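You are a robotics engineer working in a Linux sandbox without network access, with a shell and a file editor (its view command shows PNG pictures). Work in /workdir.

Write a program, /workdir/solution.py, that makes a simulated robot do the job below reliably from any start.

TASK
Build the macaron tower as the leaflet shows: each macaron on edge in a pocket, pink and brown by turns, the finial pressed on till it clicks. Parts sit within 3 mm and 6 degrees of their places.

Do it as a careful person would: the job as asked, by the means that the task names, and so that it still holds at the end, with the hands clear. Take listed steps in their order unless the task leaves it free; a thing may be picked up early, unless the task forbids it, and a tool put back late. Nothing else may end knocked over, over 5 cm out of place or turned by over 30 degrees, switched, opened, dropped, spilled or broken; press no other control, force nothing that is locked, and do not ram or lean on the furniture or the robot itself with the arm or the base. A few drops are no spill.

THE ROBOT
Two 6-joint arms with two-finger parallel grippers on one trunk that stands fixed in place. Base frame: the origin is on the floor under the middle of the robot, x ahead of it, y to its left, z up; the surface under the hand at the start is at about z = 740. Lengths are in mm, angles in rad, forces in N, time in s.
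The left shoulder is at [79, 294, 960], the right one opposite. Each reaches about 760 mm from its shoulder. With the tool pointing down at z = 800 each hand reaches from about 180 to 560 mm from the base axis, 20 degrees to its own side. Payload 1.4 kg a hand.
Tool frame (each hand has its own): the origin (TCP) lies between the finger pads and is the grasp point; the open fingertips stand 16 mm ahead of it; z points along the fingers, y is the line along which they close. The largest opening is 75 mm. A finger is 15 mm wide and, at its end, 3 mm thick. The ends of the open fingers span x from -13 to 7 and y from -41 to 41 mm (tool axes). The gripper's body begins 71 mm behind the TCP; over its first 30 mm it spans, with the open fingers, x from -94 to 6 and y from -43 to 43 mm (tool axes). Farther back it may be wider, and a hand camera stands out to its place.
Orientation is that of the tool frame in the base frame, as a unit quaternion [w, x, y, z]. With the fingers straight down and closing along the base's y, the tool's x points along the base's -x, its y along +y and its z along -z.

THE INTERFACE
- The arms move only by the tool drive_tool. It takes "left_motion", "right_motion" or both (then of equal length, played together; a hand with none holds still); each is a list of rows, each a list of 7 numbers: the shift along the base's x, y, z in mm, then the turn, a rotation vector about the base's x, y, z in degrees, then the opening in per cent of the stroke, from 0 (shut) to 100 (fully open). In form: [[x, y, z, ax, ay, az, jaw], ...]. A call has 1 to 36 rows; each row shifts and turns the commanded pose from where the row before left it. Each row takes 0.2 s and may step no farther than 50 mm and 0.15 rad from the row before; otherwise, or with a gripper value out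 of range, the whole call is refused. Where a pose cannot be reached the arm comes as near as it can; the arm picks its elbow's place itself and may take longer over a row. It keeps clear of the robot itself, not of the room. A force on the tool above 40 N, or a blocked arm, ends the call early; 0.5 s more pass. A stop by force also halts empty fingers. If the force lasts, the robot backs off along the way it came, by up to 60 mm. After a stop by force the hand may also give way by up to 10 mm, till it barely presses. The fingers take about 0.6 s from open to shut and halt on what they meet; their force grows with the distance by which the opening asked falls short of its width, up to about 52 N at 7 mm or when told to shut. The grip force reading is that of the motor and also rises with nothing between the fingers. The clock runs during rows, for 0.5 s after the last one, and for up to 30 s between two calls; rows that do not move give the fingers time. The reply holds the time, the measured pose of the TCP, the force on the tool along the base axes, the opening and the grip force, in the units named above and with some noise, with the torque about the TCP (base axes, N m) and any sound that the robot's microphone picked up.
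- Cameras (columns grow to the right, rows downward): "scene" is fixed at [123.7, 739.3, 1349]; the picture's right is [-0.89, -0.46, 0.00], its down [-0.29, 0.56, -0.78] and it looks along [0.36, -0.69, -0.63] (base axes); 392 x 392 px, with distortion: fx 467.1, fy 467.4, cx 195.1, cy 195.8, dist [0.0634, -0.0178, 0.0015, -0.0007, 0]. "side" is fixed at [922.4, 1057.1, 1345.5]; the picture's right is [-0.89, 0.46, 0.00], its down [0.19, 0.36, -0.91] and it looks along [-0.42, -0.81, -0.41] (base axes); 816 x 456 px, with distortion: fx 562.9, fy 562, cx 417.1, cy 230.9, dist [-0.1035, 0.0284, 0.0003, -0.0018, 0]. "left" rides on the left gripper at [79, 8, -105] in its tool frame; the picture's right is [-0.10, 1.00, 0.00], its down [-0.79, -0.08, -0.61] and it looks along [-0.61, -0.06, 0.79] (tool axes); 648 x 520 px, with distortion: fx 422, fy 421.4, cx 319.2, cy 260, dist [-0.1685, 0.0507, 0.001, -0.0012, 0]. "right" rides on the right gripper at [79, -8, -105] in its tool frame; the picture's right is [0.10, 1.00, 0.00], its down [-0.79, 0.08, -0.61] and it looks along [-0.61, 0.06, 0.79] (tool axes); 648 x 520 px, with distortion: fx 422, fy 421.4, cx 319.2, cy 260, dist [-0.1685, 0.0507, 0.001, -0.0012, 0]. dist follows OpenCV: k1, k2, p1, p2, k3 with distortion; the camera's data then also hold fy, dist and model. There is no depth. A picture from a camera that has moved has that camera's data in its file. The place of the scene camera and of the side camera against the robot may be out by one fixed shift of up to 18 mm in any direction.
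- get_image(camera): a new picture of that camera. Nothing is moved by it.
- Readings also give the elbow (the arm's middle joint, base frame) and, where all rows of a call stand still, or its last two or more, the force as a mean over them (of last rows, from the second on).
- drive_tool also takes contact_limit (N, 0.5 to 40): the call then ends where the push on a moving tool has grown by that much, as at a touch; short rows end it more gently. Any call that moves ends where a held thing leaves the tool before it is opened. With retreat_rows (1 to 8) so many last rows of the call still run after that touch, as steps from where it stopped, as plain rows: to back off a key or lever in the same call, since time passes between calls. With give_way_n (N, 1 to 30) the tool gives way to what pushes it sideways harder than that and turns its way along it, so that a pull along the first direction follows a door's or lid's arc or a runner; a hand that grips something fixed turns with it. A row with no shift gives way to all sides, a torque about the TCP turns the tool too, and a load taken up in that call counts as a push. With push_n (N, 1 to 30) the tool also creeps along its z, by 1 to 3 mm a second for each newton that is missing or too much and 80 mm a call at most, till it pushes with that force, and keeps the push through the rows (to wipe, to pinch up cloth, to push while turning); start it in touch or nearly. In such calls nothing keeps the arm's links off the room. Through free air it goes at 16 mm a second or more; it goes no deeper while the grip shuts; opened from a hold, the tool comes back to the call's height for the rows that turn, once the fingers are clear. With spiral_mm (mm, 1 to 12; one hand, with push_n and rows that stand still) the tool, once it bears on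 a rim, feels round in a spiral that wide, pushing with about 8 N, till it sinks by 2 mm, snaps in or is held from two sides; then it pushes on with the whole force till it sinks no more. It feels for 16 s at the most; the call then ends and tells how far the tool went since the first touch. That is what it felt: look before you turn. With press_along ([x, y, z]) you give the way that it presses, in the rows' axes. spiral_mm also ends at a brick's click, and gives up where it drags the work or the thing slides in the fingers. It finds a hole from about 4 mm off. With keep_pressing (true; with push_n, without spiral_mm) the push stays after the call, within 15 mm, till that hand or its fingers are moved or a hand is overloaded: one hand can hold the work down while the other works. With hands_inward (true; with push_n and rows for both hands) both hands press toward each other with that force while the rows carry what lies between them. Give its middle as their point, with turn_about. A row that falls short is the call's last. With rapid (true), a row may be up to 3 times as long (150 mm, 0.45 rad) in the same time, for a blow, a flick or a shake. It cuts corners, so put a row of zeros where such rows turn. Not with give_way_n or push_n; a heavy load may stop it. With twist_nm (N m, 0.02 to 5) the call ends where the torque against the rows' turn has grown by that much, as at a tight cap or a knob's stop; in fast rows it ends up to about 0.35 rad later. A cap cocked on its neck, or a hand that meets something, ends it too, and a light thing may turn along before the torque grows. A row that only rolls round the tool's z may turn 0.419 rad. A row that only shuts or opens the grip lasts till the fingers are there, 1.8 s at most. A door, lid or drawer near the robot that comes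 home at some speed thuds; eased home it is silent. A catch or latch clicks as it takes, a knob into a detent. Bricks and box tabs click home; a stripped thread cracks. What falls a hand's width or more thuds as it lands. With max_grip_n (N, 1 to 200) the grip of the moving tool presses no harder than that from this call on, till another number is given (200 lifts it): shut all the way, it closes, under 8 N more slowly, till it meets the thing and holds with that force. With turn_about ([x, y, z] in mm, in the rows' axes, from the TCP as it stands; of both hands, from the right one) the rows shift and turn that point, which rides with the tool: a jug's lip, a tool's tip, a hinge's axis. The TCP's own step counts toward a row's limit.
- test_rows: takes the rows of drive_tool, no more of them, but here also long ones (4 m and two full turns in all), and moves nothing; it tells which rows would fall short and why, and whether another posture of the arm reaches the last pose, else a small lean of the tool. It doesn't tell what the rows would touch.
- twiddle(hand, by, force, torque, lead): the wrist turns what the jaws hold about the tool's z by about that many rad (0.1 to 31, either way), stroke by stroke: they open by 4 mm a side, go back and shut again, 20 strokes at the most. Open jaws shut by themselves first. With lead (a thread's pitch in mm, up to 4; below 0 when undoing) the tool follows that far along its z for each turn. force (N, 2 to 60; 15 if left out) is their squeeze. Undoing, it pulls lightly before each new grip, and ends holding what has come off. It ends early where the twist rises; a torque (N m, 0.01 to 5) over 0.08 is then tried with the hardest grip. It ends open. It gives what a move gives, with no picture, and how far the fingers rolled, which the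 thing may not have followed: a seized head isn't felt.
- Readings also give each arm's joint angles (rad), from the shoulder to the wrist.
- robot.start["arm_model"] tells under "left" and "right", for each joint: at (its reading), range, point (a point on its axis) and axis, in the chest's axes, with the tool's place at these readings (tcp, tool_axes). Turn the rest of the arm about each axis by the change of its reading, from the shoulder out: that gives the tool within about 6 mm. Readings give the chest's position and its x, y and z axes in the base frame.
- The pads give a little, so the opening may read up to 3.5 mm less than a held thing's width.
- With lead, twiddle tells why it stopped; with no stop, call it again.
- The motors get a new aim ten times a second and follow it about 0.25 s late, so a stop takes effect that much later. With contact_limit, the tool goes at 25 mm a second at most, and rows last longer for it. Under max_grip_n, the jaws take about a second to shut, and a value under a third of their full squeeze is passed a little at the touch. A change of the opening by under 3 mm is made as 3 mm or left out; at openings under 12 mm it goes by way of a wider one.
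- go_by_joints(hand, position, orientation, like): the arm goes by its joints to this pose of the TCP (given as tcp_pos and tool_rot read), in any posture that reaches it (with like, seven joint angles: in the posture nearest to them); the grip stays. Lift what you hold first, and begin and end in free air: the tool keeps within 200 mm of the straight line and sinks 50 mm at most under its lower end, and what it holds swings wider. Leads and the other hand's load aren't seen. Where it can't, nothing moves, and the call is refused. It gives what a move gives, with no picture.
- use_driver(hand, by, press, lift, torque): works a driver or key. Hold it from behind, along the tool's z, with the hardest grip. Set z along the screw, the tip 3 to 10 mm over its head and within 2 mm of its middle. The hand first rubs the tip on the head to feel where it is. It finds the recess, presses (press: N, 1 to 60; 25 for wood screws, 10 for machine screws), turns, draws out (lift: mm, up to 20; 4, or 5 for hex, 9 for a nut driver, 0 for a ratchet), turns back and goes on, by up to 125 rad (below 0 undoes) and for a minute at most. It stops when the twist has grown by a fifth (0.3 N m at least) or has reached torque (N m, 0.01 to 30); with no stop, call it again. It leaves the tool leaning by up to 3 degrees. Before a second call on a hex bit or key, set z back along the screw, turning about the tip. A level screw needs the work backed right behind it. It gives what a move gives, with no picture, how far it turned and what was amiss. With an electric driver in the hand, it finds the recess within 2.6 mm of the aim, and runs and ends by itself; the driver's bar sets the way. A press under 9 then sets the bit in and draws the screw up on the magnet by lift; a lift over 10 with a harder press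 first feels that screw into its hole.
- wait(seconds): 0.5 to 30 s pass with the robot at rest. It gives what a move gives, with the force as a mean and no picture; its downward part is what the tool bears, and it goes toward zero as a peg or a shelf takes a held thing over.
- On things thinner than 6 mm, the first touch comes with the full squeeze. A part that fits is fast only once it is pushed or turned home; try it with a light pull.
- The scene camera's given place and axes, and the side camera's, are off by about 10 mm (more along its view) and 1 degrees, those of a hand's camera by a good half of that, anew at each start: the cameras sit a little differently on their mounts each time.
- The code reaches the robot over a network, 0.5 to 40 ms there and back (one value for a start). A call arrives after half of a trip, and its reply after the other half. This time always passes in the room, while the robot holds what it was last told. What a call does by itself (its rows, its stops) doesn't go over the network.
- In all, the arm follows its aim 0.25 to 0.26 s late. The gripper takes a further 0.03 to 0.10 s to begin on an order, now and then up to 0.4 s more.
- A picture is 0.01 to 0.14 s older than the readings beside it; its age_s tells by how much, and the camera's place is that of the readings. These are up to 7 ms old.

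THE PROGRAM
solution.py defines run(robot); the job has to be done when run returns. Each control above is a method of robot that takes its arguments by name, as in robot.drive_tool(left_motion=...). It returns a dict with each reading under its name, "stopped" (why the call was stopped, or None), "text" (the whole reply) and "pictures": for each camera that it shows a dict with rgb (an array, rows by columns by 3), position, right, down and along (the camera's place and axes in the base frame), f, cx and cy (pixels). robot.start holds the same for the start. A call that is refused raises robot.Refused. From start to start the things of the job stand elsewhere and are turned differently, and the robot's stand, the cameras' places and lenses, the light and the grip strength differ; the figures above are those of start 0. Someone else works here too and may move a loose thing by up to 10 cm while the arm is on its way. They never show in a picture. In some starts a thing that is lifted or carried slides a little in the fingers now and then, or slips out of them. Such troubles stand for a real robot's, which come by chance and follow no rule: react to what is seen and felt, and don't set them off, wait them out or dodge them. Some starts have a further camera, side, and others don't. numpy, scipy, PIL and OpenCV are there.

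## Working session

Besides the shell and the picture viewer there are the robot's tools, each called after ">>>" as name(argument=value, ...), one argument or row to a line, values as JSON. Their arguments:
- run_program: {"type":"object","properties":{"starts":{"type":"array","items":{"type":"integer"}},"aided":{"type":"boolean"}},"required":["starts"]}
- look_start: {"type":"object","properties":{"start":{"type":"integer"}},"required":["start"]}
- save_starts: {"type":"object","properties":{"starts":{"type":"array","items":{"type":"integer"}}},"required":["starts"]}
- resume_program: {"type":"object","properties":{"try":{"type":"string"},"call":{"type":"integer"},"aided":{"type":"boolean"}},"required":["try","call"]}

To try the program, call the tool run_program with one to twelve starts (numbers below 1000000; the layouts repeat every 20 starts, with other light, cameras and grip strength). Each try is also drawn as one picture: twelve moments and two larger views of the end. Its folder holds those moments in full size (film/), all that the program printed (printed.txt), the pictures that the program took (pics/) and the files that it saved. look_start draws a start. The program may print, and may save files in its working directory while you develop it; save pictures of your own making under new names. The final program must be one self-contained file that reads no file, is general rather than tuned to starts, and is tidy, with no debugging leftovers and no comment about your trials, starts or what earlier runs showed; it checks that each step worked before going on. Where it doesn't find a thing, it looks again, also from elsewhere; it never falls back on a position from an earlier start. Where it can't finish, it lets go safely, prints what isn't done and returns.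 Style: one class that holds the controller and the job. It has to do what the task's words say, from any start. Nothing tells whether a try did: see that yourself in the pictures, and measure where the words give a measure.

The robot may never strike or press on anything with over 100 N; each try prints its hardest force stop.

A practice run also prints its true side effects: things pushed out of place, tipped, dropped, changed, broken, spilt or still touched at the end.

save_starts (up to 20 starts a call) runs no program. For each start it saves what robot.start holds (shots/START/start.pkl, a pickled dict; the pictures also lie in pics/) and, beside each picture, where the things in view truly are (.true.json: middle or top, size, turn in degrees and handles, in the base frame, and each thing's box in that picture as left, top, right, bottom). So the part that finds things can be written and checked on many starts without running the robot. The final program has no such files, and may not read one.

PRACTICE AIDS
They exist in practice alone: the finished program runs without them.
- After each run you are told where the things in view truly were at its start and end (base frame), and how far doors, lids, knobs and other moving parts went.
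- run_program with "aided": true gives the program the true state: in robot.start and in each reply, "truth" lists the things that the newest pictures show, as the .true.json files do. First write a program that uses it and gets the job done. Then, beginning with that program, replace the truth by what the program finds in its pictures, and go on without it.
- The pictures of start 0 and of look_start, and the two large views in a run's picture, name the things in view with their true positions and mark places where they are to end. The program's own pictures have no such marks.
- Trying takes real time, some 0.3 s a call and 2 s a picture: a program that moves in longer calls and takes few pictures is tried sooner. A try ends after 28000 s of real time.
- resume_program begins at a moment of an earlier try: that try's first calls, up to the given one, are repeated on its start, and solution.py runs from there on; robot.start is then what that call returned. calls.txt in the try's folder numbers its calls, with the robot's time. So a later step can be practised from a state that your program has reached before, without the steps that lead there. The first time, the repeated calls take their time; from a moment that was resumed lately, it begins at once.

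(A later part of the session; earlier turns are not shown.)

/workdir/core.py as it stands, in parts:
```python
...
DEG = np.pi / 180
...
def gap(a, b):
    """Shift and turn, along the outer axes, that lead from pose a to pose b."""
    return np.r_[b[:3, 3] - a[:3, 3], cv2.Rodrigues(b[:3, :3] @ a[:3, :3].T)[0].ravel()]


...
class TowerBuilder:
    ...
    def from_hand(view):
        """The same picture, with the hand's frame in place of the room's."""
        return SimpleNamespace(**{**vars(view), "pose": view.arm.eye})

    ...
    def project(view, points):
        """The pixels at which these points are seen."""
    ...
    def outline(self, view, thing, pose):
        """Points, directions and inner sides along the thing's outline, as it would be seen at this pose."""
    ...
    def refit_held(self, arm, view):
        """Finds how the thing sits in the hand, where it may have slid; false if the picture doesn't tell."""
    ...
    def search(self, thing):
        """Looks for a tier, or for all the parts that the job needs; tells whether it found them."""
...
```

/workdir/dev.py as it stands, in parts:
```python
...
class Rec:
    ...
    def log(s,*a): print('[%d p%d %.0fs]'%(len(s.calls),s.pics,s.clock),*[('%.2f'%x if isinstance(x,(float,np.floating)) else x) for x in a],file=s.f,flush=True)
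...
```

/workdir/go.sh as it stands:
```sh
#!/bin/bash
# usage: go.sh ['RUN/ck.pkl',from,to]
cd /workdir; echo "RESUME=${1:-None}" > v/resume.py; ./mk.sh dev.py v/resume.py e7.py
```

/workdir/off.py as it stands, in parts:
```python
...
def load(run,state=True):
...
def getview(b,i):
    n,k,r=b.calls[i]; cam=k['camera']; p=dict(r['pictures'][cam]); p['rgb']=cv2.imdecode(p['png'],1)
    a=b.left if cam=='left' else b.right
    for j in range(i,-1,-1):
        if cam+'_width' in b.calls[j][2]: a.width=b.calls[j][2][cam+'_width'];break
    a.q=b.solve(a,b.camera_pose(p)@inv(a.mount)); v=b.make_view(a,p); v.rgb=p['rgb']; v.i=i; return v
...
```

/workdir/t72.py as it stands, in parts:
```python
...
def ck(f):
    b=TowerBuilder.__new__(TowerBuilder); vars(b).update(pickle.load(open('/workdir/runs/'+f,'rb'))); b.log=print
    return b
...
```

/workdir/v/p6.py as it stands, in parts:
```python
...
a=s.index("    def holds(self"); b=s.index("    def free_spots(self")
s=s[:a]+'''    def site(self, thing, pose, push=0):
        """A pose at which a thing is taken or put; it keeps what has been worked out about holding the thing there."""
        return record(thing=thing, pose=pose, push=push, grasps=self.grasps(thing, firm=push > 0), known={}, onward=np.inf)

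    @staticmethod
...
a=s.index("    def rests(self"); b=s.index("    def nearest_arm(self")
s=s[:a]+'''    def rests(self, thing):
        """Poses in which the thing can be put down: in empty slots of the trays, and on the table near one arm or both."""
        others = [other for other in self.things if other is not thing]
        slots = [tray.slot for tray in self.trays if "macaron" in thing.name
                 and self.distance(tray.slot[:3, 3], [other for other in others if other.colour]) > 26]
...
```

View /workdir/v/a.jpg

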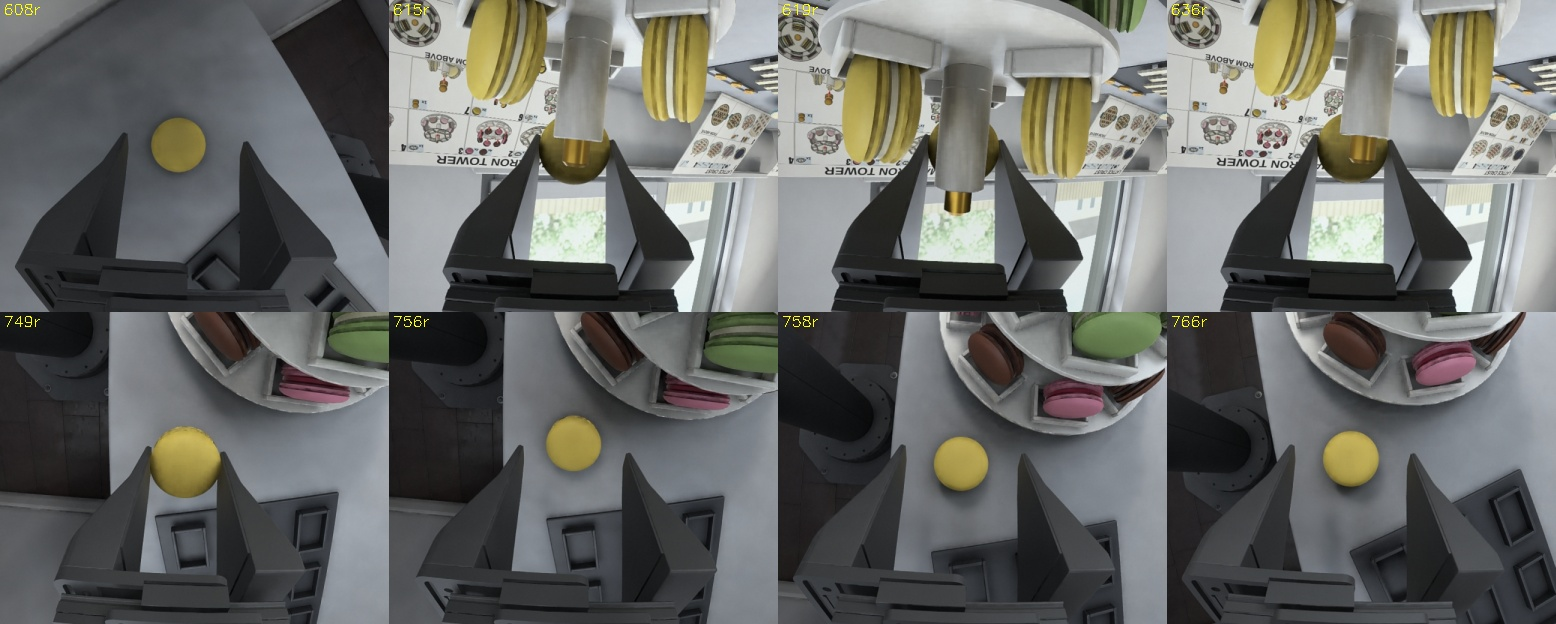

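```bash
cd /workdir && for r in 042_start105 042_start108 039_start86 039_start78 034_start66; do echo == $r; awk '/DONE small/{f=1} f' runs/$r/log.txt | grep "WAY\|refit small\|held fin\|pressed 7" | tail -32 | cut -c1-170 | awk '{ if ($4=="WAY") print; else if ($4=="pressed") print; else printf "%s\n", $0}' | cut -d']' -f2- | tail -30 | cut -c1-110; done | head -130
```

```text
== 042_start105
 WAY right finial [ 507.07 -453.05  753.07] 11.09 23.50 [-0.37  0.68  2.06 -0.27  1.52 -0.16] [-0.11  1.16  1.
 held finial 32 1.00 [-0.76  0.07 -3.   -0.16  1.7  -0.44] 23.00
 WAY right finial [ 460.66 -187.75  760.25] 2.26 23.50 [0.23 0.85 1.5  0.75 1.65 0.37] [ 0.72  0.46  1.36  1.2
 refit small tier 93 1.00 [ 0.91  0.48 -0.07  0.25  0.24 -0.63]
 held finial 38 1.00 [ 1.16  0.   -1.84 -0.08 -1.51  0.14] 22.90
 refit small tier 92 0.99 [-0.51  0.81 -0.81  0.66 -0.17  0.62]
 held finial 32 0.89 [ 0.75 -0.02 -0.87 -0.02 -1.33 -0.26] 22.90
 pressed 7 [-1.41 -0.58 14.71  0.13 -0.01 -0.04] [4.7, 3.9, 15.7] 22.90
 refit small tier 89 0.99 [-0.12 -0.94  0.87  0.13 -0.6  -1.15]
 held finial 30 0.81 [ 0.71 -0.02 -0.79 -0.14 -0.89 -0.05] 22.90
 pressed 7 [-0.45 -0.96 14.9  -0.61 -0.04 -0.18] [2.0, 1.9, 13.0] 22.90
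 refit small tier 87 0.96 [ 0.67  0.41 -0.51  0.52  0.38 -0.03]
 held finial 35 0.97 [-0.21 -0.02  0.18  0.2  -0.12  0.01] 22.90
 pressed 7 [-2.   -0.71 15.   -0.02  0.28 -0.15] [4.0, 3.5, 15.4] 22.90
 refit small tier 91 0.99 [-0.09 -0.2   0.45 -1.    0.12  0.59]
 held finial 33 0.91 [ 0.07  0.06 -0.05 -0.46  0.33  0.  ] 22.90
 pressed 7 [-1.12 -2.39 15.41 -0.16  0.31  0.11] [-1.7, -2.1, 7.2] 22.90
 refit small tier 91 1.00 [-0.01 -0.07  0.16 -0.28  0.02  0.07]
 held finial 30 0.81 [ 0.11 -0.05 -0.13  0.2  -0.34 -0.19] 22.90
 pressed 7 [-2.29 -1.04 14.31 -0.58  0.5  -0.09] [4.3, 3.8, 15.7] 22.90
 refit small tier 91 0.99 [ 0.58 -0.53 -0.66  1.26 -1.12 -0.82]
 held finial 36 0.99 [ 0.16 -0.02 -0.24  0.08 -0.52 -0.02] 22.90
 pressed 7 [-0.59 -0.08 15.79  0.19 -0.44  0.17] [-1.0, -2.0, 9.0] 22.90
 refit small tier 85 0.94 [-0.18 -0.14  0.59 -0.65  1.3   0.98]
 held finial 35 0.97 [-0.14  0.02  0.16 -0.03  0.27 -0.11] 22.90
 pressed 7 [-1.98 -1.77  3.48 -0.65  0.6  -0.11] [4.5, 4.2, 12.7] 22.90
 refit small tier 74 0.96 [-1.3  -0.77 -0.78 -0.39 -0.34 -0.6 ]
 refit small tier 87 1.00 [ 0.37  0.63  0.12  0.23  0.2  -0.37]
 refit small tier 78 1.00 [-0.07 -0.34  0.84 -0.05 -0.55  0.91]
== 042_start108
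 refit small tier 85 0.99 [ 2.6  -2.97 -1.42 -0.26  0.31 -0.35]
 held finial 34 1.00 [ 0.27  0.08 -1.24  0.43 -0.16 -0.08] 22.90
 refit small tier 85 0.99 [ 0.42  1.34 -0.85  0.23 -0.35  0.58]
 held finial 31 0.91 [ 0.2  -0.04 -0.23  0.13 -0.21 -0.05] 23.10
 pressed 7 [ 3.88  2.   14.55  0.56 -1.49 -0.57] [-2.0, 1.3, 7.9] 23.10
 refit small tier 85 0.99 [-1.85  0.32 -2.23 -0.22  0.01  0.15]
 held finial 29 0.85 [ 0.57  0.07 -0.55  0.04 -0.94  0.01] 23.10
 pressed 7 [ 5.31  0.27 16.89  0.26 -1.67  0.16] [-3.1, 3.2, 6.2] 23.10
 refit small tier 87 1.00 [-0.29 -0.13 -0.11 -0.18  0.44 -0.6 ]
 held finial 34 1.00 [ 0.38  0.06 -0.42 -0.01 -0.49  0.02] 23.10
 pressed 7 [ 8.19 -1.69 17.04 -0.04 -2.6  -0.06] [-1.2, 0.6, 11.0] 23.10
 refit small tier 85 0.99 [-0.29  0.09 -0.25  0.51 -0.1   0.89]
 held finial 31 0.93 [-0.3  -0.04  0.25 -0.19  0.3   0.08] 23.10
 pressed 7 [ 3.46  0.15 17.34  0.43 -1.14  0.08] [-4.2, 3.2, 7.9] 23.10
 refit small tier 87 0.99 [ 0.09  0.18 -0.42  0.4  -0.19  0.12]
 held finial 35 1.00 [ 0.49 -0.02 -0.53  0.   -0.3  -0.22] 23.10
 pressed 7 [ 4.23 -1.36 18.56 -0.2  -1.32  0.11] [-3.0, 2.4, 8.3] 23.10
 refit small tier 84 0.98 [ 0.07  0.33  0.62  1.04  0.64 -0.69]
 held finial 35 1.00 [-0.27 -0.01  0.24 -0.22  0.18  0.12] 23.10
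 pressed 7 [ 2.69  2.39 17.48  0.51 -1.17 -0.28] [0.3, 0.0, 11.4] 23.10
 refit small tier 87 0.98 [ 0.02  0.06 -0.1   0.3   0.09  0.08]
 held finial 33 0.99 [-0.71 -0.26  0.76 -0.59  1.21  0.12] 23.10
 pressed 7 [ 4.87  0.31 17.38  0.55 -1.62 -0.06] [-3.1, 1.9, 8.3] 23.10
 refit small tier 85 1.00 [-0.02 -0.04 -0.14 -0.41 -0.51  0.14]
 held finial 29 0.85 [-0.6  -0.03  0.63 -0.16  1.    0.41] 23.10
 pressed 7 [ 1.77  1.23 16.34  0.24 -0.82 -0.33] [-2.1, 2.8, 6.9] 23.10
 refit small tier 88 1.00 [ 0.16 -0.01 -0.08 -0.53  0.26  0.07]
 held finial 34 1.00 [ 0.06  0.1  -0.05  0.77 -0.29 -0.07] 23.10
 pressed 7 [ 0.57  2.53  6.38  0.44 -0.52  0.09] [2.1, -3.5, 10.7] 23.10
 refit small tier 82 0.99 [ 2.3   0.15  4.3  -1.34 -0.48  0.98]
== 039_start86
 WAY right finial [ 690.43 -323.32  753.18] 12.29 23.50 [-0.04  1.11  1.18  0.06  1.6  -0.03] [ 0.97  0.79  2.
 held finial 31 0.79 [-0.07  0.43 -0.64 -0.36 -0.14 -1.41] 22.90
 WAY right finial [ 350.64 -139.64  760.19] 5.79 23.50 [0.31 0.57 2.08 0.5  1.45 1.55] [ 0.76  0.54  1.27  1.2
 refit small tier 67 1.00 [ 1.23  5.84 -0.8  -1.68  0.75  1.82]
 held finial 35 1.00 [-0.56 -0.01 -0.7  -0.5   0.3  -0.44] 22.90
 refit small tier 67 1.00 [ 0.06 -0.06 -0.59  0.3   0.37  0.35]
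 held finial 34 1.00 [ 0.04  0.02 -0.11  0.18 -0.    0.12] 22.90
 pressed 7 [ 3.42 -1.04 14.04 -0.62 -1.33  0.24] [-1.7, -0.8, 6.1] 22.90
 refit small tier 66 1.00 [ 0.81 -2.51  0.72  0.76 -0.3  -2.7 ]
 held finial 29 0.83 [-1.11  0.14  1.38  0.18  1.46  0.15] 22.90
 pressed 7 [ 4.72 -1.11 12.19 -0.2  -1.73 -0.32] [4.5, 4.2, 7.5] 22.90
 refit small tier 66 1.00 [-0.37 -0.08  0.24 -0.21 -0.16  0.4 ]
 held finial 36 1.00 [-0.74  0.09  0.93  0.25  0.68  0.03] 22.90
 pressed 7 [ 3.63 -0.85 11.29 -0.47 -0.57 -0.04] [4.0, 4.3, 8.3] 22.90
 refit small tier 67 0.99 [-0.91  2.2   1.62 -0.67 -0.32  0.42]
 held finial 31 0.84 [-0.89  0.06  1.19  0.06  1.21  0.08] 22.90
 pressed 7 [ 4.1  -1.56  7.97 -0.41 -1.8  -0.01] [3.3, 3.6, 10.0] 22.90
 refit small tier 66 0.99 [-0.14 -0.81 -1.6   0.8   0.23 -0.32]
 held finial 32 0.86 [-0.17  0.12  0.24 -0.18  0.52  0.17] 22.90
 pressed 7 [ 2.55 -1.46 10.09 -0.4  -1.03 -0.01] [4.3, 4.4, 9.3] 22.90
 refit small tier 67 0.99 [ 1.44 -0.74 -1.34  0.41  1.79  0.97]
 held finial 34 0.92 [-0.34  0.01  0.4  -0.08  0.32  0.26] 22.90
 pressed 7 [ 3.69  1.24 10.31  0.02 -1.3  -0.13] [4.7, 3.8, 8.1] 22.90
 refit small tier 64 0.95 [-0.68  0.46  6.38  0.67  0.31 -2.53]
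 held finial 37 1.00 [-0.38  0.02  0.43  0.18  0.41 -0.09] 22.90
 pressed 7 [-0.29 -1.16 -2.86 -0.67  0.63 -0.18] [7.8, 6.1, 3.6] 22.90
 refit small tier 77 0.97 [ 1.58 -2.42 -4.72 -1.15 -0.67  0.91]
 refit small tier 68 0.96 [ 0.32  0.47 -0.71 -1.18 -0.13 -0.04]
 refit small tier 82 0.96 [-2.    0.74  0.57  0.07  0.37 -0.15]
 refit small tier 79 1.00 [ 0.5  -1.9  -1.34 -0.97 -0.33  0.01]
== 039_start78
 WAY right finial [ 442.18 -279.56  753.46] 12.85 23.50 [ 0.38  1.2   1.1   1.25  2.04 -0.76] [ 0.23  0.52  2.
 held finial 82 0.83 [ 0.28 -0.01 -1.11 -0.04 -0.8  -1.02] 23.20
 WAY right finial [ 475.17 -280.03  758.56] 1.61 23.50 [0.07 0.83 1.52 0.63 1.58 0.19] [0.87 0.47 1.31 1.17 1.
 refit small tier 93 1.00 [ 1.09 -0.96  1.58  0.36  0.42  0.51]
 held finial 41 1.00 [ 0.88  0.16 -1.8  -0.06 -1.17  0.14] 22.80
 refit small tier 91 1.00 [ 1.83 -0.59  0.04  0.19  0.15 -0.2 ]
 held finial 39 0.98 [ 0.5  -0.05 -0.65 -0.07 -0.88 -0.08] 22.80
 pressed 7 [-0.5  -0.03 12.48  0.26 -0.02  0.31] [3.1, 2.7, 6.1] 22.80
 refit small tier 92 1.00 [-1.22 -0.73 -0.4   0.49  0.11  0.02]
 held finial 35 0.88 [ 0.42 -0.05 -0.53 -0.04 -0.73 -0.08] 22.80
 pressed 7 [ 0.62 -0.25 12.91 -0.04 -0.3   0.12] [4.4, 3.9, 12.2] 22.80
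 refit small tier 92 1.00 [-0.34  0.96  0.24  0.62 -0.38  0.17]
 held finial 37 0.93 [ 0.19 -0.01 -0.26  0.01 -0.52 -0.44] 22.80
 pressed 7 [-1.62  0.87 12.5   0.19  0.49 -0.16] [3.0, 2.8, 14.9] 22.80
 refit small tier 92 1.00 [ 0.94 -0.37  0.18  0.26 -0.19  0.02]
 held finial 38 0.97 [ 0.22 -0.02 -0.27  0.03 -0.25 -0.29] 22.80
 pressed 7 [-0.09 -0.14 13.2   0.54 -0.24  0.18] [4.6, 2.7, 12.0] 22.80
 refit small tier 91 1.00 [-1.07  1.12 -0.39 -0.74 -0.5   0.59]
 held finial 36 0.92 [ 0.25 -0.03 -0.31 -0.06 -0.55 -0.44] 22.80
 pressed 7 [-1.18  0.1   2.53 -0.52  0.2  -0.23] [3.6, 3.3, 11.6] 22.80
 refit small tier 57 1.00 [ 0.58  0.05  0.31 -1.35 -0.02 -0.28]
 refit small tier 83 0.98 [ 0.43 -1.74 -0.55  0.42 -0.08 -1.  ]
== 034_start66
 refit small tier 85 1.00 [ 0.8   0.46  0.28  0.01 -0.08 -0.03]
 held finial 39 1.00 [-0.29  0.03  0.4  -0.01  0.71  0.01] 22.50
 pressed 7 [ 3.37  2.05 12.75  0.86 -1.25  0.17] [2.4, 2.3, 7.7] 22.50
 refit small tier 79 0.90 [-2.38  0.13 -0.26 -0.14  0.12  0.23]
 held finial 37 0.97 [ 0.3  -0.02 -0.4  -0.05 -0.88  0.21] 22.50
 pressed 7 [ 4.87  3.52 13.05  0.81 -0.73 -0.25] [2.4, 1.8, 9.0] 22.50
 refit small tier 81 0.91 [ 1.22  0.68  0.8   0.21 -0.64 -0.44]
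 held finial 37 1.00 [ 0.01  0.02 -0.02 -0.06 -0.05 -0.06] 22.50
 pressed 7 [ 2.11  3.02  1.86  0.25 -0.5   0.35] [5.0, 3.7, 8.5] 22.50
 WAY right finial [ 407.52 -504.17  764.9 ] 0.56 23.50 [-0.46  0.81  1.51  0.83  1.56 -0.98] [-0.46  0.83  1.4
 held finial 44 0.96 [-0.54 -0.19 -2.15 -0.23 -1.16 -0.12] 23.00
 WAY right finial [ 410.14 -498.84  763.02] 5.05 23.50 [-0.52  0.71  1.73  0.57  1.36 -1.05] [0.62 0.66 1.03 1
 refit small tier 69 0.78 [ 1.03  2.63 -3.57  3.78 -0.04  0.17]
 held finial 40 1.00 [ 0.49 -0.1  -1.04 -0.02 -1.12 -0.12] 22.70
```

```bash
cd /workdir; grep -l spiral *.py old/* runs/*/solution.py 2>/dev/null | head
```

```text
runs/018_start12/solution.py
runs/018_start13/solution.py
runs/018_start14/solution.py
runs/018_start8/solution.py
runs/019_start12/solution.py
runs/019_start13/solution.py
runs/019_start14/solution.py
runs/019_start8/solution.py
runs/020_start14/solution.py
runs/021_start13/solution.py
```

```bash
cd /workdir && cat off.py t88.py t72.py | head -90; cat mk.sh
```

```text
import pickle,cv2,numpy as np,types,sys
import core
from core import *
np.set_printoptions(precision=2,suppress=True,linewidth=200)
def load(run,state=True):
    start,calls,st=pickle.load(open(f'runs/{run}/rec.pkl','rb'))
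    if state and st and 'full' in st:
        b=TowerBuilder.__new__(TowerBuilder); vars(b).update(st['full']); b.robot=types.SimpleNamespace(start=start)
    else:
        b=TowerBuilder(types.SimpleNamespace(start=start))
        if state and st:
            for a in b.arms: a.errors,a.eye=st['arms'][a.name]
            b.table=st['table']
    b.log=print
    b.st=st; b.calls=calls
    return b
def getview(b,i):
    n,k,r=b.calls[i]; cam=k['camera']; p=dict(r['pictures'][cam]); p['rgb']=cv2.imdecode(p['png'],1)
    a=b.left if cam=='left' else b.right
    for j in range(i,-1,-1):
        if cam+'_width' in b.calls[j][2]: a.width=b.calls[j][2][cam+'_width'];break
    a.q=b.solve(a,b.camera_pose(p)@inv(a.mount)); v=b.make_view(a,p); v.rgb=p['rgb']; v.i=i; return v
def pics(b): return [i for i,c in enumerate(b.calls) if c[0]=='get_image' and c[1]['camera'] in('left','right')]
import json,glob
from off import *
from t72 import ck
def pv(b,run,n,width):
    f=glob.glob(f'runs/{run}/pics/{n:03d}_*.png')[0]; p=json.load(open(f[:-4]+'.json')); p['rgb']=cv2.imread(f)[...,::-1].copy()
    a=b.left if 'left' in f else b.right; a.width=width
    a.q=b.solve(a,b.camera_pose(p)@inv(a.mount)); v=b.make_view(a,p); v.rgb=p['rgb']; return v
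def draw(b,v,things,name):
    im=v.rgb[...,::-1].copy()
    for t in things:
        pts=b.outline(v,t,t.pose)[0] if t.colour else apply(t.pose,t.edges[0])
        for p in b.project(v,pts): cv2.circle(im,tuple(int(x) for x in p.round()),0,(0,0,255) if t.colour else (255,0,0),1)
    cv2.putText(im,name,(3,14),0,0.5,(0,255,255),1); return im
if __name__=='__main__':
    b=ck('046_start143/ck_stacks_483.pkl'); R='045_start143'; s=b.tiers[2]
    b.set_pose(s,shift(8,-6,0)@s.pose)
    v=pv(b,R,474,42); print(b.respot(s,v),s.pose[:3,3],s.pose[:3,2],heading(s.pose[:,0])/DEG)
    v=pv(b,R,521,30); keep=s.pose.copy(); print(b.respot(s,v),s.pose[:3,3],s.pose[:3,2],heading(s.pose[:,0])/DEG); left=s.pose.copy()
    b.set_pose(s,keep)
    ims=[]
    m=sorted(b.of_colour('yellow'),key=lambda p:p.pose[1,3])[1]
    for n,w in ((507,40),(511,40),(518,48)):
        v=pv(b,R,n,w); k=max(range(3),key=lambda k:b.seat(s,k)[0,3]); m.pose=b.seat(s,k)
        if n<518: b.right.held=m; b.right.grasp=frame(-0.8*Y,(-1,0,7)); b.refit_held(b.right,v)
        else: b.right.held=None
        print(n,b.refit(s,v),s.pose[:3,3],s.pose[:3,2]); m.pose=b.seat(s,k)
        if n==518: print(b.examine(m,s,v),m in b.tower)
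        ims.append(draw(b,v,[s,m],str(n)))
    b.lose(m)
    V=[pv(b,R,n,30) for n in (521,523,525)]
    print(b.refit(s,V[-1]),s.pose[:3,3],s.pose[:3,2]); b.restock(V)
    for p in b.of_colour('yellow')+b.of_colour('gold'):
        k=b.pocket_of(p,s); print(p.colour,p.pose[:3,3],getattr(p,'merit',0),(inv(b.seat(s,k))@p.pose)[:3,3],(inv(b.seat(s,k))@p.pose)[:2,2]/DEG)
    ims+=[draw(b,v,[s]+b.of_colour('yellow'),'') for v in V]
    cv2.imwrite('v/a.jpg',np.vstack([np.hstack(ims[:3]),np.hstack(ims[3:])]))
import sys,pickle,time,itertools
from core import *
np.set_printoptions(precision=2,suppress=True,linewidth=200)
def ck(f):
    b=TowerBuilder.__new__(TowerBuilder); vars(b).update(pickle.load(open('/workdir/runs/'+f,'rb'))); b.log=print
    return b
if __name__=='__main__':
  for f in sys.argv[1:]:
    b=ck(f); tier=b.tiers[2]; fin=b.loose('gold')[0]
    goal=tier.pose @ shift(0, 0, b.COLUMN_TOP + b.FINIAL / 2)
    print(f,goal[:3,3],goal[:3,2],fin.pose[:3,3],fin.pose[:3,2],b.table, len(b.shunned))
    for arm in b.arms:
        print(arm.name,arm.errors[:6], norm((goal[:3,3]-arm.base)[:2]))
        for g in b.grasps(fin,True):
            h=b.holds(arm,fin,goal,g,30,30)
            if h and g.dislike==0:
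                fh=b.free_hold(arm,fin,goal,g.width+6,[copy(o) for o in h])
                print('  ',np.arctan2(g.pose[0,2],g.pose[2,2])/DEG,len(h),round(h[0].cost,1),h[0].postures[0],fh and round(fh.cost,1))
    for rest in b.rests(fin):
        w=b.plan([fin],goal,rest,60,30); print(rest[:3,3],rest[:3,2],w and w.cost)
#!/bin/bash
# usage: mk.sh [extra files]  -> solution.py ; core.py is the class alone (for offline work)
cd /workdir; cat src/[0-8]*.py > core.py
if [ $# -gt 0 ]; then cat core.py "$@" > solution.py; else cat src/*.py > solution.py; fi
python3 -c "import ast;ast.parse(open('solution.py').read())"
```

```bash
cd /workdir && export OMP_NUM_THREADS=1 && ./go.sh && cat > t99.py <<'E'
import glob,sys,re
from off import *
from t72 import ck
ims=[]
for run in sys.argv[1:]:
    f=sorted(glob.glob(f'runs/{run}/ck_overf_*.pkl'))[0]; n=int(f.split('_')[-1][:-4])
    b=ck(f[5:]); start,b.calls,_=pickle.load(open(f'runs/{run}/rec.pkl','rb')); b.log=lambda *a:0
    arm=b.way.arm; g0=arm.grasp.copy(); nominal=b.way.grasp.pose
    v=getview(b,n); out=[]
    for k in range(12):
        b.refit_held(arm,v); out.append(gap(g0,arm.grasp)[4]/DEG)
    tilt=lambda g: np.arctan2(g[0,2],g[2,2])/DEG
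    print(run,'nominal',round(tilt(nominal),1),'first',round(tilt(g0),1),np.array(out),arm.grasp[:3,3]-g0[:3,3])
    vv=b.from_hand(v); c=b.project(vv,g0[:3,3]).astype(int); S=4
    im=cv2.resize(v.rgb[c[1]-80:c[1]+80,c[0]-60:c[0]+60,::-1],None,fx=S,fy=S,interpolation=cv2.INTER_CUBIC)
    for g,col in((g0,(0,0,255)),(arm.grasp,(0,255,0))):
        for p in b.project(vv,b.outline(vv,arm.held,g)[0]): cv2.circle(im,tuple(((p-c+[60,80]+.5)*S).round().astype(int).tolist()),1,col,-1)
    ims.append(im)
cv2.imwrite('v/a.jpg',np.hstack(ims[:3]))
E
python3 t99.py 047_start207 042_start105 042_start108 044_start120 044_start124 044_start125 044_start126 044_start130 043_start121 043_start122 2>&1 | tail -12
```

```text
047_start207 nominal -165.0 first -168.0 [-1.6  -2.44 -2.96 -3.23 -3.57 -3.41 -3.78 -3.58 -3.67 -3.77 -3.58 -3.69] [ 1.87 -0.1  -2.37]
042_start105 nominal -172.5 first -173.9 [-1.33 -2.02 -2.34 -2.53 -2.69 -2.59 -2.63 -2.59 -2.66 -2.53 -2.61 -2.65] [ 1.52 -0.04 -1.77]
042_start108 nominal -180.0 first 179.8 [-0.21 -0.32 -0.47 -0.56 -0.68 -0.74 -0.79 -0.82 -0.88 -0.89 -0.89 -0.86] [ 0.67  0.01 -0.73]
044_start120 nominal -157.5 first -157.9 [-0.5  -0.61 -0.64 -0.64 -0.7  -0.53 -0.64 -0.55 -0.52 -0.69 -0.59 -0.62] [ 0.27  0.01 -0.39]
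044_start124 nominal -165.0 first -163.9 [ 0.02 -0.07 -0.05 -0.03 -0.13 -0.15 -0.17 -0.18 -0.1  -0.13 -0.19 -0.23] [ 0.11  0.01 -0.08]
044_start125 nominal -172.5 first -171.8 [-0.14 -0.25 -0.33 -0.42 -0.38 -0.38 -0.42 -0.57 -0.61 -0.66 -0.7  -0.72] [ 0.71 -0.   -0.88]
044_start126 nominal -165.0 first -164.9 [-0.14 -0.3  -0.34 -0.39 -0.35 -0.33 -0.37 -0.36 -0.35 -0.4  -0.38 -0.35] [ 0.2  -0.07 -0.27]
044_start130 nominal -172.5 first -174.5 [-0.14 -0.29 -0.44 -0.56 -0.66 -0.79 -0.88 -0.96 -0.98 -1.08 -1.15 -1.22] [ 0.67 -0.16 -0.91]
043_start121 nominal -165.0 first -164.5 [-2.29 -4.98 -5.6  -6.12 -6.75 -6.94 -7.02 -7.06 -7.11 -7.04 -7.   -6.94] [ 3.47 -0.14 -4.3 ]
043_start122 nominal -165.0 first -166.7 [-1.34 -3.07 -3.94 -4.91 -5.28 -5.48 -5.71 -5.78 -5.86 -6.05 -6.37 -6.48] [ 3.24  0.23 -4.11]
```

View /workdir/v/a.jpg

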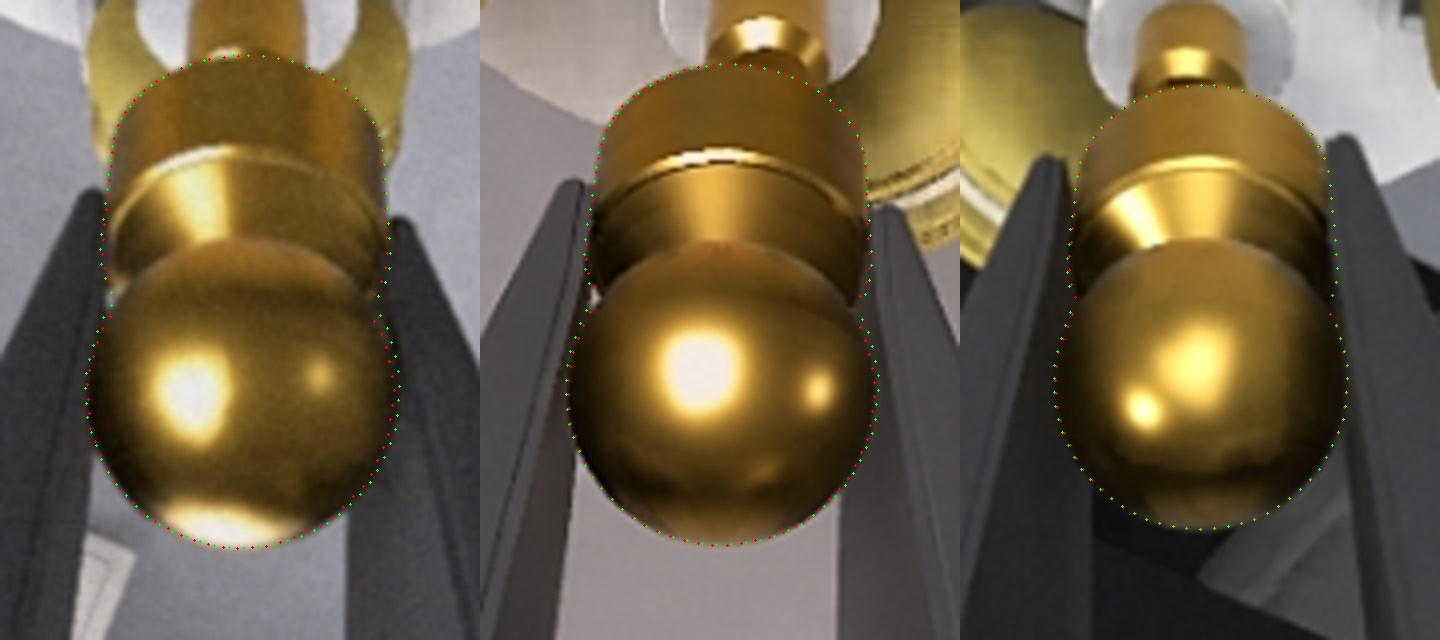

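```bash
cd /workdir && cat > t100.py <<'E'
import glob,re,numpy as np
np.set_printoptions(precision=2,suppress=True,linewidth=200)
rows=[]
for f in sorted(glob.glob('runs/03[0149]_*/log.txt')+glob.glob('runs/04*_*/log.txt')):
    L=open(f).read().split('\n'); on=False; H=T=None
    for l in L:
        if 'DONE small' in l: on=True
        if not on: continue
        m=re.search(r'refit finial (\d+) (\S+) \[([^\]]*)\]',l)
        if m: R=np.array(m.group(3).split(),float)
        if 'took finial' in l: H=[];T=[]
        m=re.search(r'held finial (\d+) (\S+) \[([^\]]*)\]',l)
        if m and H is not None and float(m.group(2))>.65: H.append(np.array(m.group(3).split(),float))
        m=re.search(r'refit small tier (\d+) (\S+) \[([^\]]*)\]',l)
        if m and H is not None: T.append(np.array(m.group(3).split(),float))
        m=re.search(r'pressed 7 \[([^\]]*)\]',l)
        if m and H is not None and len(H)==2 and len(T)==2:
            h=float(m.group(1).split()[2]); ray=np.array([-.62,0,.78])
            rows.append((h-(2.2 if h<9 else 12.4),h>9,H[0][:3]@ray,H[1][:3]@ray,H[0][4],H[1][4],T[0][2],T[1][2],R[2])); break
r=np.array(rows); print(len(r),'mean',r.mean(0),'\nsd',r.std(0))
print(np.corrcoef(r.T)[:2])
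for cols in ([2,3],[2,3,6,7],[2,3,6,7,8]):
    A=np.c_[r[:,cols],np.ones(len(r))]; c=np.linalg.lstsq(A,r[:,0],rcond=None)[0]; print(cols,c,(r[:,0]-A@c).std())
print(r[np.argsort(r[:,0])][[0,1,2,3,-8,-7,-6,-5,-4,-3,-2,-1]])
E
python3 t100.py
```

```text
72 mean [ 0.32  0.21 -1.01 -0.66 -0.5  -0.41 -0.25  0.19  0.67] 
sd [1.02 0.41 1.5  1.3  1.52 1.45 0.98 0.53 1.79]
[[ 1.    0.23 -0.21 -0.09 -0.26 -0.23  0.   -0.06  0.03]
 [ 0.23  1.   -0.14  0.11  0.01 -0.01  0.1  -0.28  0.21]]
[2, 3] [-0.32 -0.31 -0.21] 0.9477232507306552
[2, 3, 6, 7] [-0.33 -0.32 -0.05 -0.13 -0.21] 0.9443523142226198
[2, 3, 6, 7, 8] [-0.33 -0.33 -0.06 -0.12  0.03 -0.24] 0.9429611178616646
[[-1.1   0.   -0.19  0.4   0.12  0.25 -0.67  0.5   2.56]
 [-0.92  0.   -0.41  0.07 -0.86  0.14 -0.03  0.12  0.99]
 [-0.91  1.   -1.31 -0.17 -0.06 -0.35  0.3  -0.28  0.36]
 [-0.91  0.   -1.22 -0.1   1.32 -0.4  -1.81  0.02  1.26]
 [ 1.64  1.   -0.2  -0.11  0.3  -0.   -0.8  -0.59  4.86]
 [ 1.87  0.    0.91 -0.12 -1.93 -0.14 -0.04 -0.39  0.32]
 [ 1.89  0.   -0.62 -2.52 -0.51 -2.92 -0.75  0.11  2.14]
 [ 2.    1.   -1.8  -1.   -0.44 -0.83 -0.2   0.12  3.24]
 [ 2.07  0.   -1.13 -2.06 -0.5  -2.18 -1.05  0.08  1.54]
 [ 2.15  1.   -1.13 -0.3  -0.16 -0.21 -1.42 -0.85  0.67]
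 [ 2.31  1.   -2.15 -1.14 -1.51 -1.33 -0.07 -0.81  1.72]
 [ 5.51  0.   -2.42 -1.33 -3.22 -1.6  -0.42  1.61 -0.44]]
```

```bash
cd /workdir && cat > t101.py <<'E'
import glob,re,pickle,numpy as np
np.set_printoptions(precision=1,suppress=True,linewidth=220)
hs=[]
for f in sorted(glob.glob('runs/03[0149]_*/log.txt')+glob.glob('runs/04*_*/log.txt')):
    for l in open(f):
        m=re.search(r'pressed 7 \[([^\]]*)\] \[.*\] (\S+)',l)
        if 'DONE small' in l: break
        if m: hs.append(float(m.group(1).split()[2]))
print(np.sort(hs)[[0,1,2,5,20,60]],np.sort(hs)[-45:])
top=[]
for f in sorted(glob.glob('runs/04[2-46]_*/rec.pkl')+glob.glob('runs/039_*/rec.pkl')):
    try: s,calls,_=pickle.load(open(f,'rb'))
    except Exception: continue
    best=[]
    for i,(n,k,c) in enumerate(calls):
        if n!='drive_tool' or 'push_n' in k: continue
        h=[a for a in k if a.endswith('_motion')][0][:-7]; F=c[h+'_wrist_force']
        best.append((round(F[2],1),round(float(np.hypot(*F[:2])),1),i+1))
    best.sort(reverse=True); print(f[5:-8],best[:3],max(b[1] for b in best))
E
python3 t101.py
```

```text
[-1.7 -1.7 -1.6 -1.3 -0.7 -0. ] [11.8 11.8 11.8 11.8 11.8 11.9 12.2 12.2 12.3 12.3 12.3 12.3 12.4 12.5 12.8 13.  13.1 13.1 13.1 13.2 13.3 13.3 13.4 13.4 13.4 13.5 13.6 13.6 13.6 13.6 13.6 13.7 17.2 17.4 17.4 17.4 17.5 17.5 17.5 17.6 17.6 17.6 17.6
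 17.7 17.7]
039_start72 [(9.8, 9.0, 57), (4.7, 8.1, 273), (4.5, 3.5, 87)] 12.9
039_start73 [(5.5, 8.8, 413), (4.9, 4.4, 397), (4.4, 3.7, 256)] 14.0
039_start74 [(7.6, 10.8, 58), (5.2, 8.0, 57), (4.6, 1.6, 368)] 11.8
039_start75 [(10.8, 5.7, 471), (10.2, 6.9, 462), (6.7, 8.3, 453)] 13.7
039_start76 [(8.5, 5.3, 498), (5.4, 5.9, 497), (4.8, 1.6, 38)] 13.6
039_start77 [(6.4, 6.8, 513), (4.8, 2.0, 82), (4.3, 1.7, 570)] 14.0
039_start78 [(11.1, 5.2, 533), (10.9, 6.5, 524), (9.1, 5.7, 515)] 12.5
039_start79 [(5.4, 3.7, 423), (5.2, 9.1, 404), (4.7, 1.6, 232)] 13.8
039_start82 [(24.8, 5.9, 491), (24.0, 5.3, 492), (19.4, 5.6, 490)] 15.0
039_start83 [(29.4, 9.3, 483), (29.4, 7.3, 484), (27.3, 3.0, 485)] 13.1
039_start86 [(8.7, 6.7, 602), (8.6, 6.3, 557), (8.2, 7.2, 556)] 16.8
039_start88 [(15.1, 2.0, 487), (11.3, 6.4, 486), (10.9, 3.9, 488)] 14.1
042_start100 [(7.4, 6.4, 314), (7.0, 7.3, 305), (6.9, 6.5, 323)] 13.0
042_start101 [(16.8, 2.6, 509), (15.5, 4.7, 510), (12.2, 4.3, 508)] 13.7
042_start102 [(6.2, 7.2, 792), (5.5, 2.3, 803), (5.0, 0.9, 800)] 13.7
042_start103 [(4.6, 1.1, 39), (4.5, 1.1, 481), (4.1, 0.1, 14)] 13.6
042_start104 [(5.0, 0.9, 39), (4.6, 1.7, 50), (4.5, 0.9, 520)] 13.8
042_start105 [(17.4, 3.1, 589), (17.2, 3.6, 625), (16.2, 3.8, 598)] 12.5
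042_start106 [(4.9, 8.8, 513), (4.6, 8.8, 57), (4.5, 9.3, 383)] 13.8
042_start107 [(8.2, 8.8, 598), (6.6, 4.1, 588), (6.5, 6.8, 264)] 15.1
042_start108 [(20.9, 1.1, 710), (18.1, 1.7, 719), (18.1, 0.6, 728)] 14.0
042_start109 [(4.9, 1.5, 38), (4.6, 1.8, 506), (4.3, 2.7, 505)] 13.4
042_start110 [(6.0, 9.3, 162), (4.8, 0.4, 125), (4.4, 2.3, 103)] 13.1
042_start111 [(5.5, 7.2, 57), (5.4, 1.5, 564), (4.7, 1.8, 39)] 11.9
043_start112 [(8.6, 9.9, 57), (4.6, 1.1, 39), (3.9, 4.5, 489)] 12.8
043_start113 [(4.4, 7.6, 88), (4.2, 1.3, 78), (4.1, 2.9, 543)] 15.6
043_start114 [(8.3, 10.8, 58), (5.6, 1.7, 39), (5.3, 4.1, 57)] 12.1
043_start115 [(18.6, 2.3, 491), (18.3, 5.3, 492), (15.2, 14.1, 490)] 14.1
043_start116 [(5.0, 1.9, 504), (5.0, 1.8, 38), (4.8, 1.6, 409)] 13.0
043_start117 [(4.6, 8.2, 299), (4.2, 0.2, 82), (4.1, 0.6, 87)] 12.7
043_start118 [(10.7, 6.0, 253), (5.9, 1.2, 38), (5.9, 0.6, 262)] 12.9
043_start119 [(4.8, 9.1, 242), (4.7, 1.5, 257), (4.4, 8.2, 57)] 13.1
043_start120 [(5.8, 1.8, 349), (5.8, 0.7, 288), (5.4, 1.7, 329)] 13.4
043_start121 [(5.7, 7.1, 542), (5.6, 6.5, 411), (4.8, 1.8, 150)] 15.2
043_start122 [(10.5, 6.1, 599), (7.7, 8.3, 616), (7.3, 0.2, 598)] 14.1
043_start123 [(22.0, 5.9, 488), (19.9, 6.7, 487), (17.9, 6.0, 486)] 14.3
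044_start120 [(9.1, 6.2, 498), (5.2, 6.2, 56), (4.9, 1.1, 199)] 13.2
044_start124 [(7.4, 6.0, 251), (6.1, 6.0, 260), (6.0, 7.6, 250)] 14.3
044_start125 [(6.6, 7.3, 281), (6.6, 7.0, 272), (5.4, 1.8, 39)] 12.0
044_start126 [(6.1, 4.1, 522), (5.6, 2.6, 63), (5.4, 2.5, 540)] 13.5
044_start127 [(4.6, 0.5, 354), (4.5, 1.9, 485), (4.5, 1.2, 38)] 15.0
044_start128 [(22.6, 1.2, 277), (21.9, 3.8, 385), (21.4, 4.5, 286)] 13.2
044_start129 [(14.8, 4.4, 541), (11.5, 7.6, 532), (10.1, 6.2, 540)] 13.7
044_start130 [(5.3, 2.1, 103), (4.7, 2.9, 50), (4.6, 1.5, 14)] 12.8
044_start131 [(5.9, 8.6, 57), (5.9, 2.0, 56), (4.8, 0.7, 501)] 11.6
044_start132 [(12.8, 8.9, 57), (4.6, 4.1, 449), (4.6, 2.0, 39)] 13.2
044_start133 [(4.8, 3.3, 128), (4.8, 0.9, 38), (4.3, 4.1, 57)] 14.1
044_start134 [(5.3, 9.6, 58), (5.1, 6.8, 381), (5.1, 0.1, 505)] 11.3
046_start143 [(11.4, 2.7, 157), (8.5, 8.5, 608), (8.2, 8.0, 283)] 13.5
```

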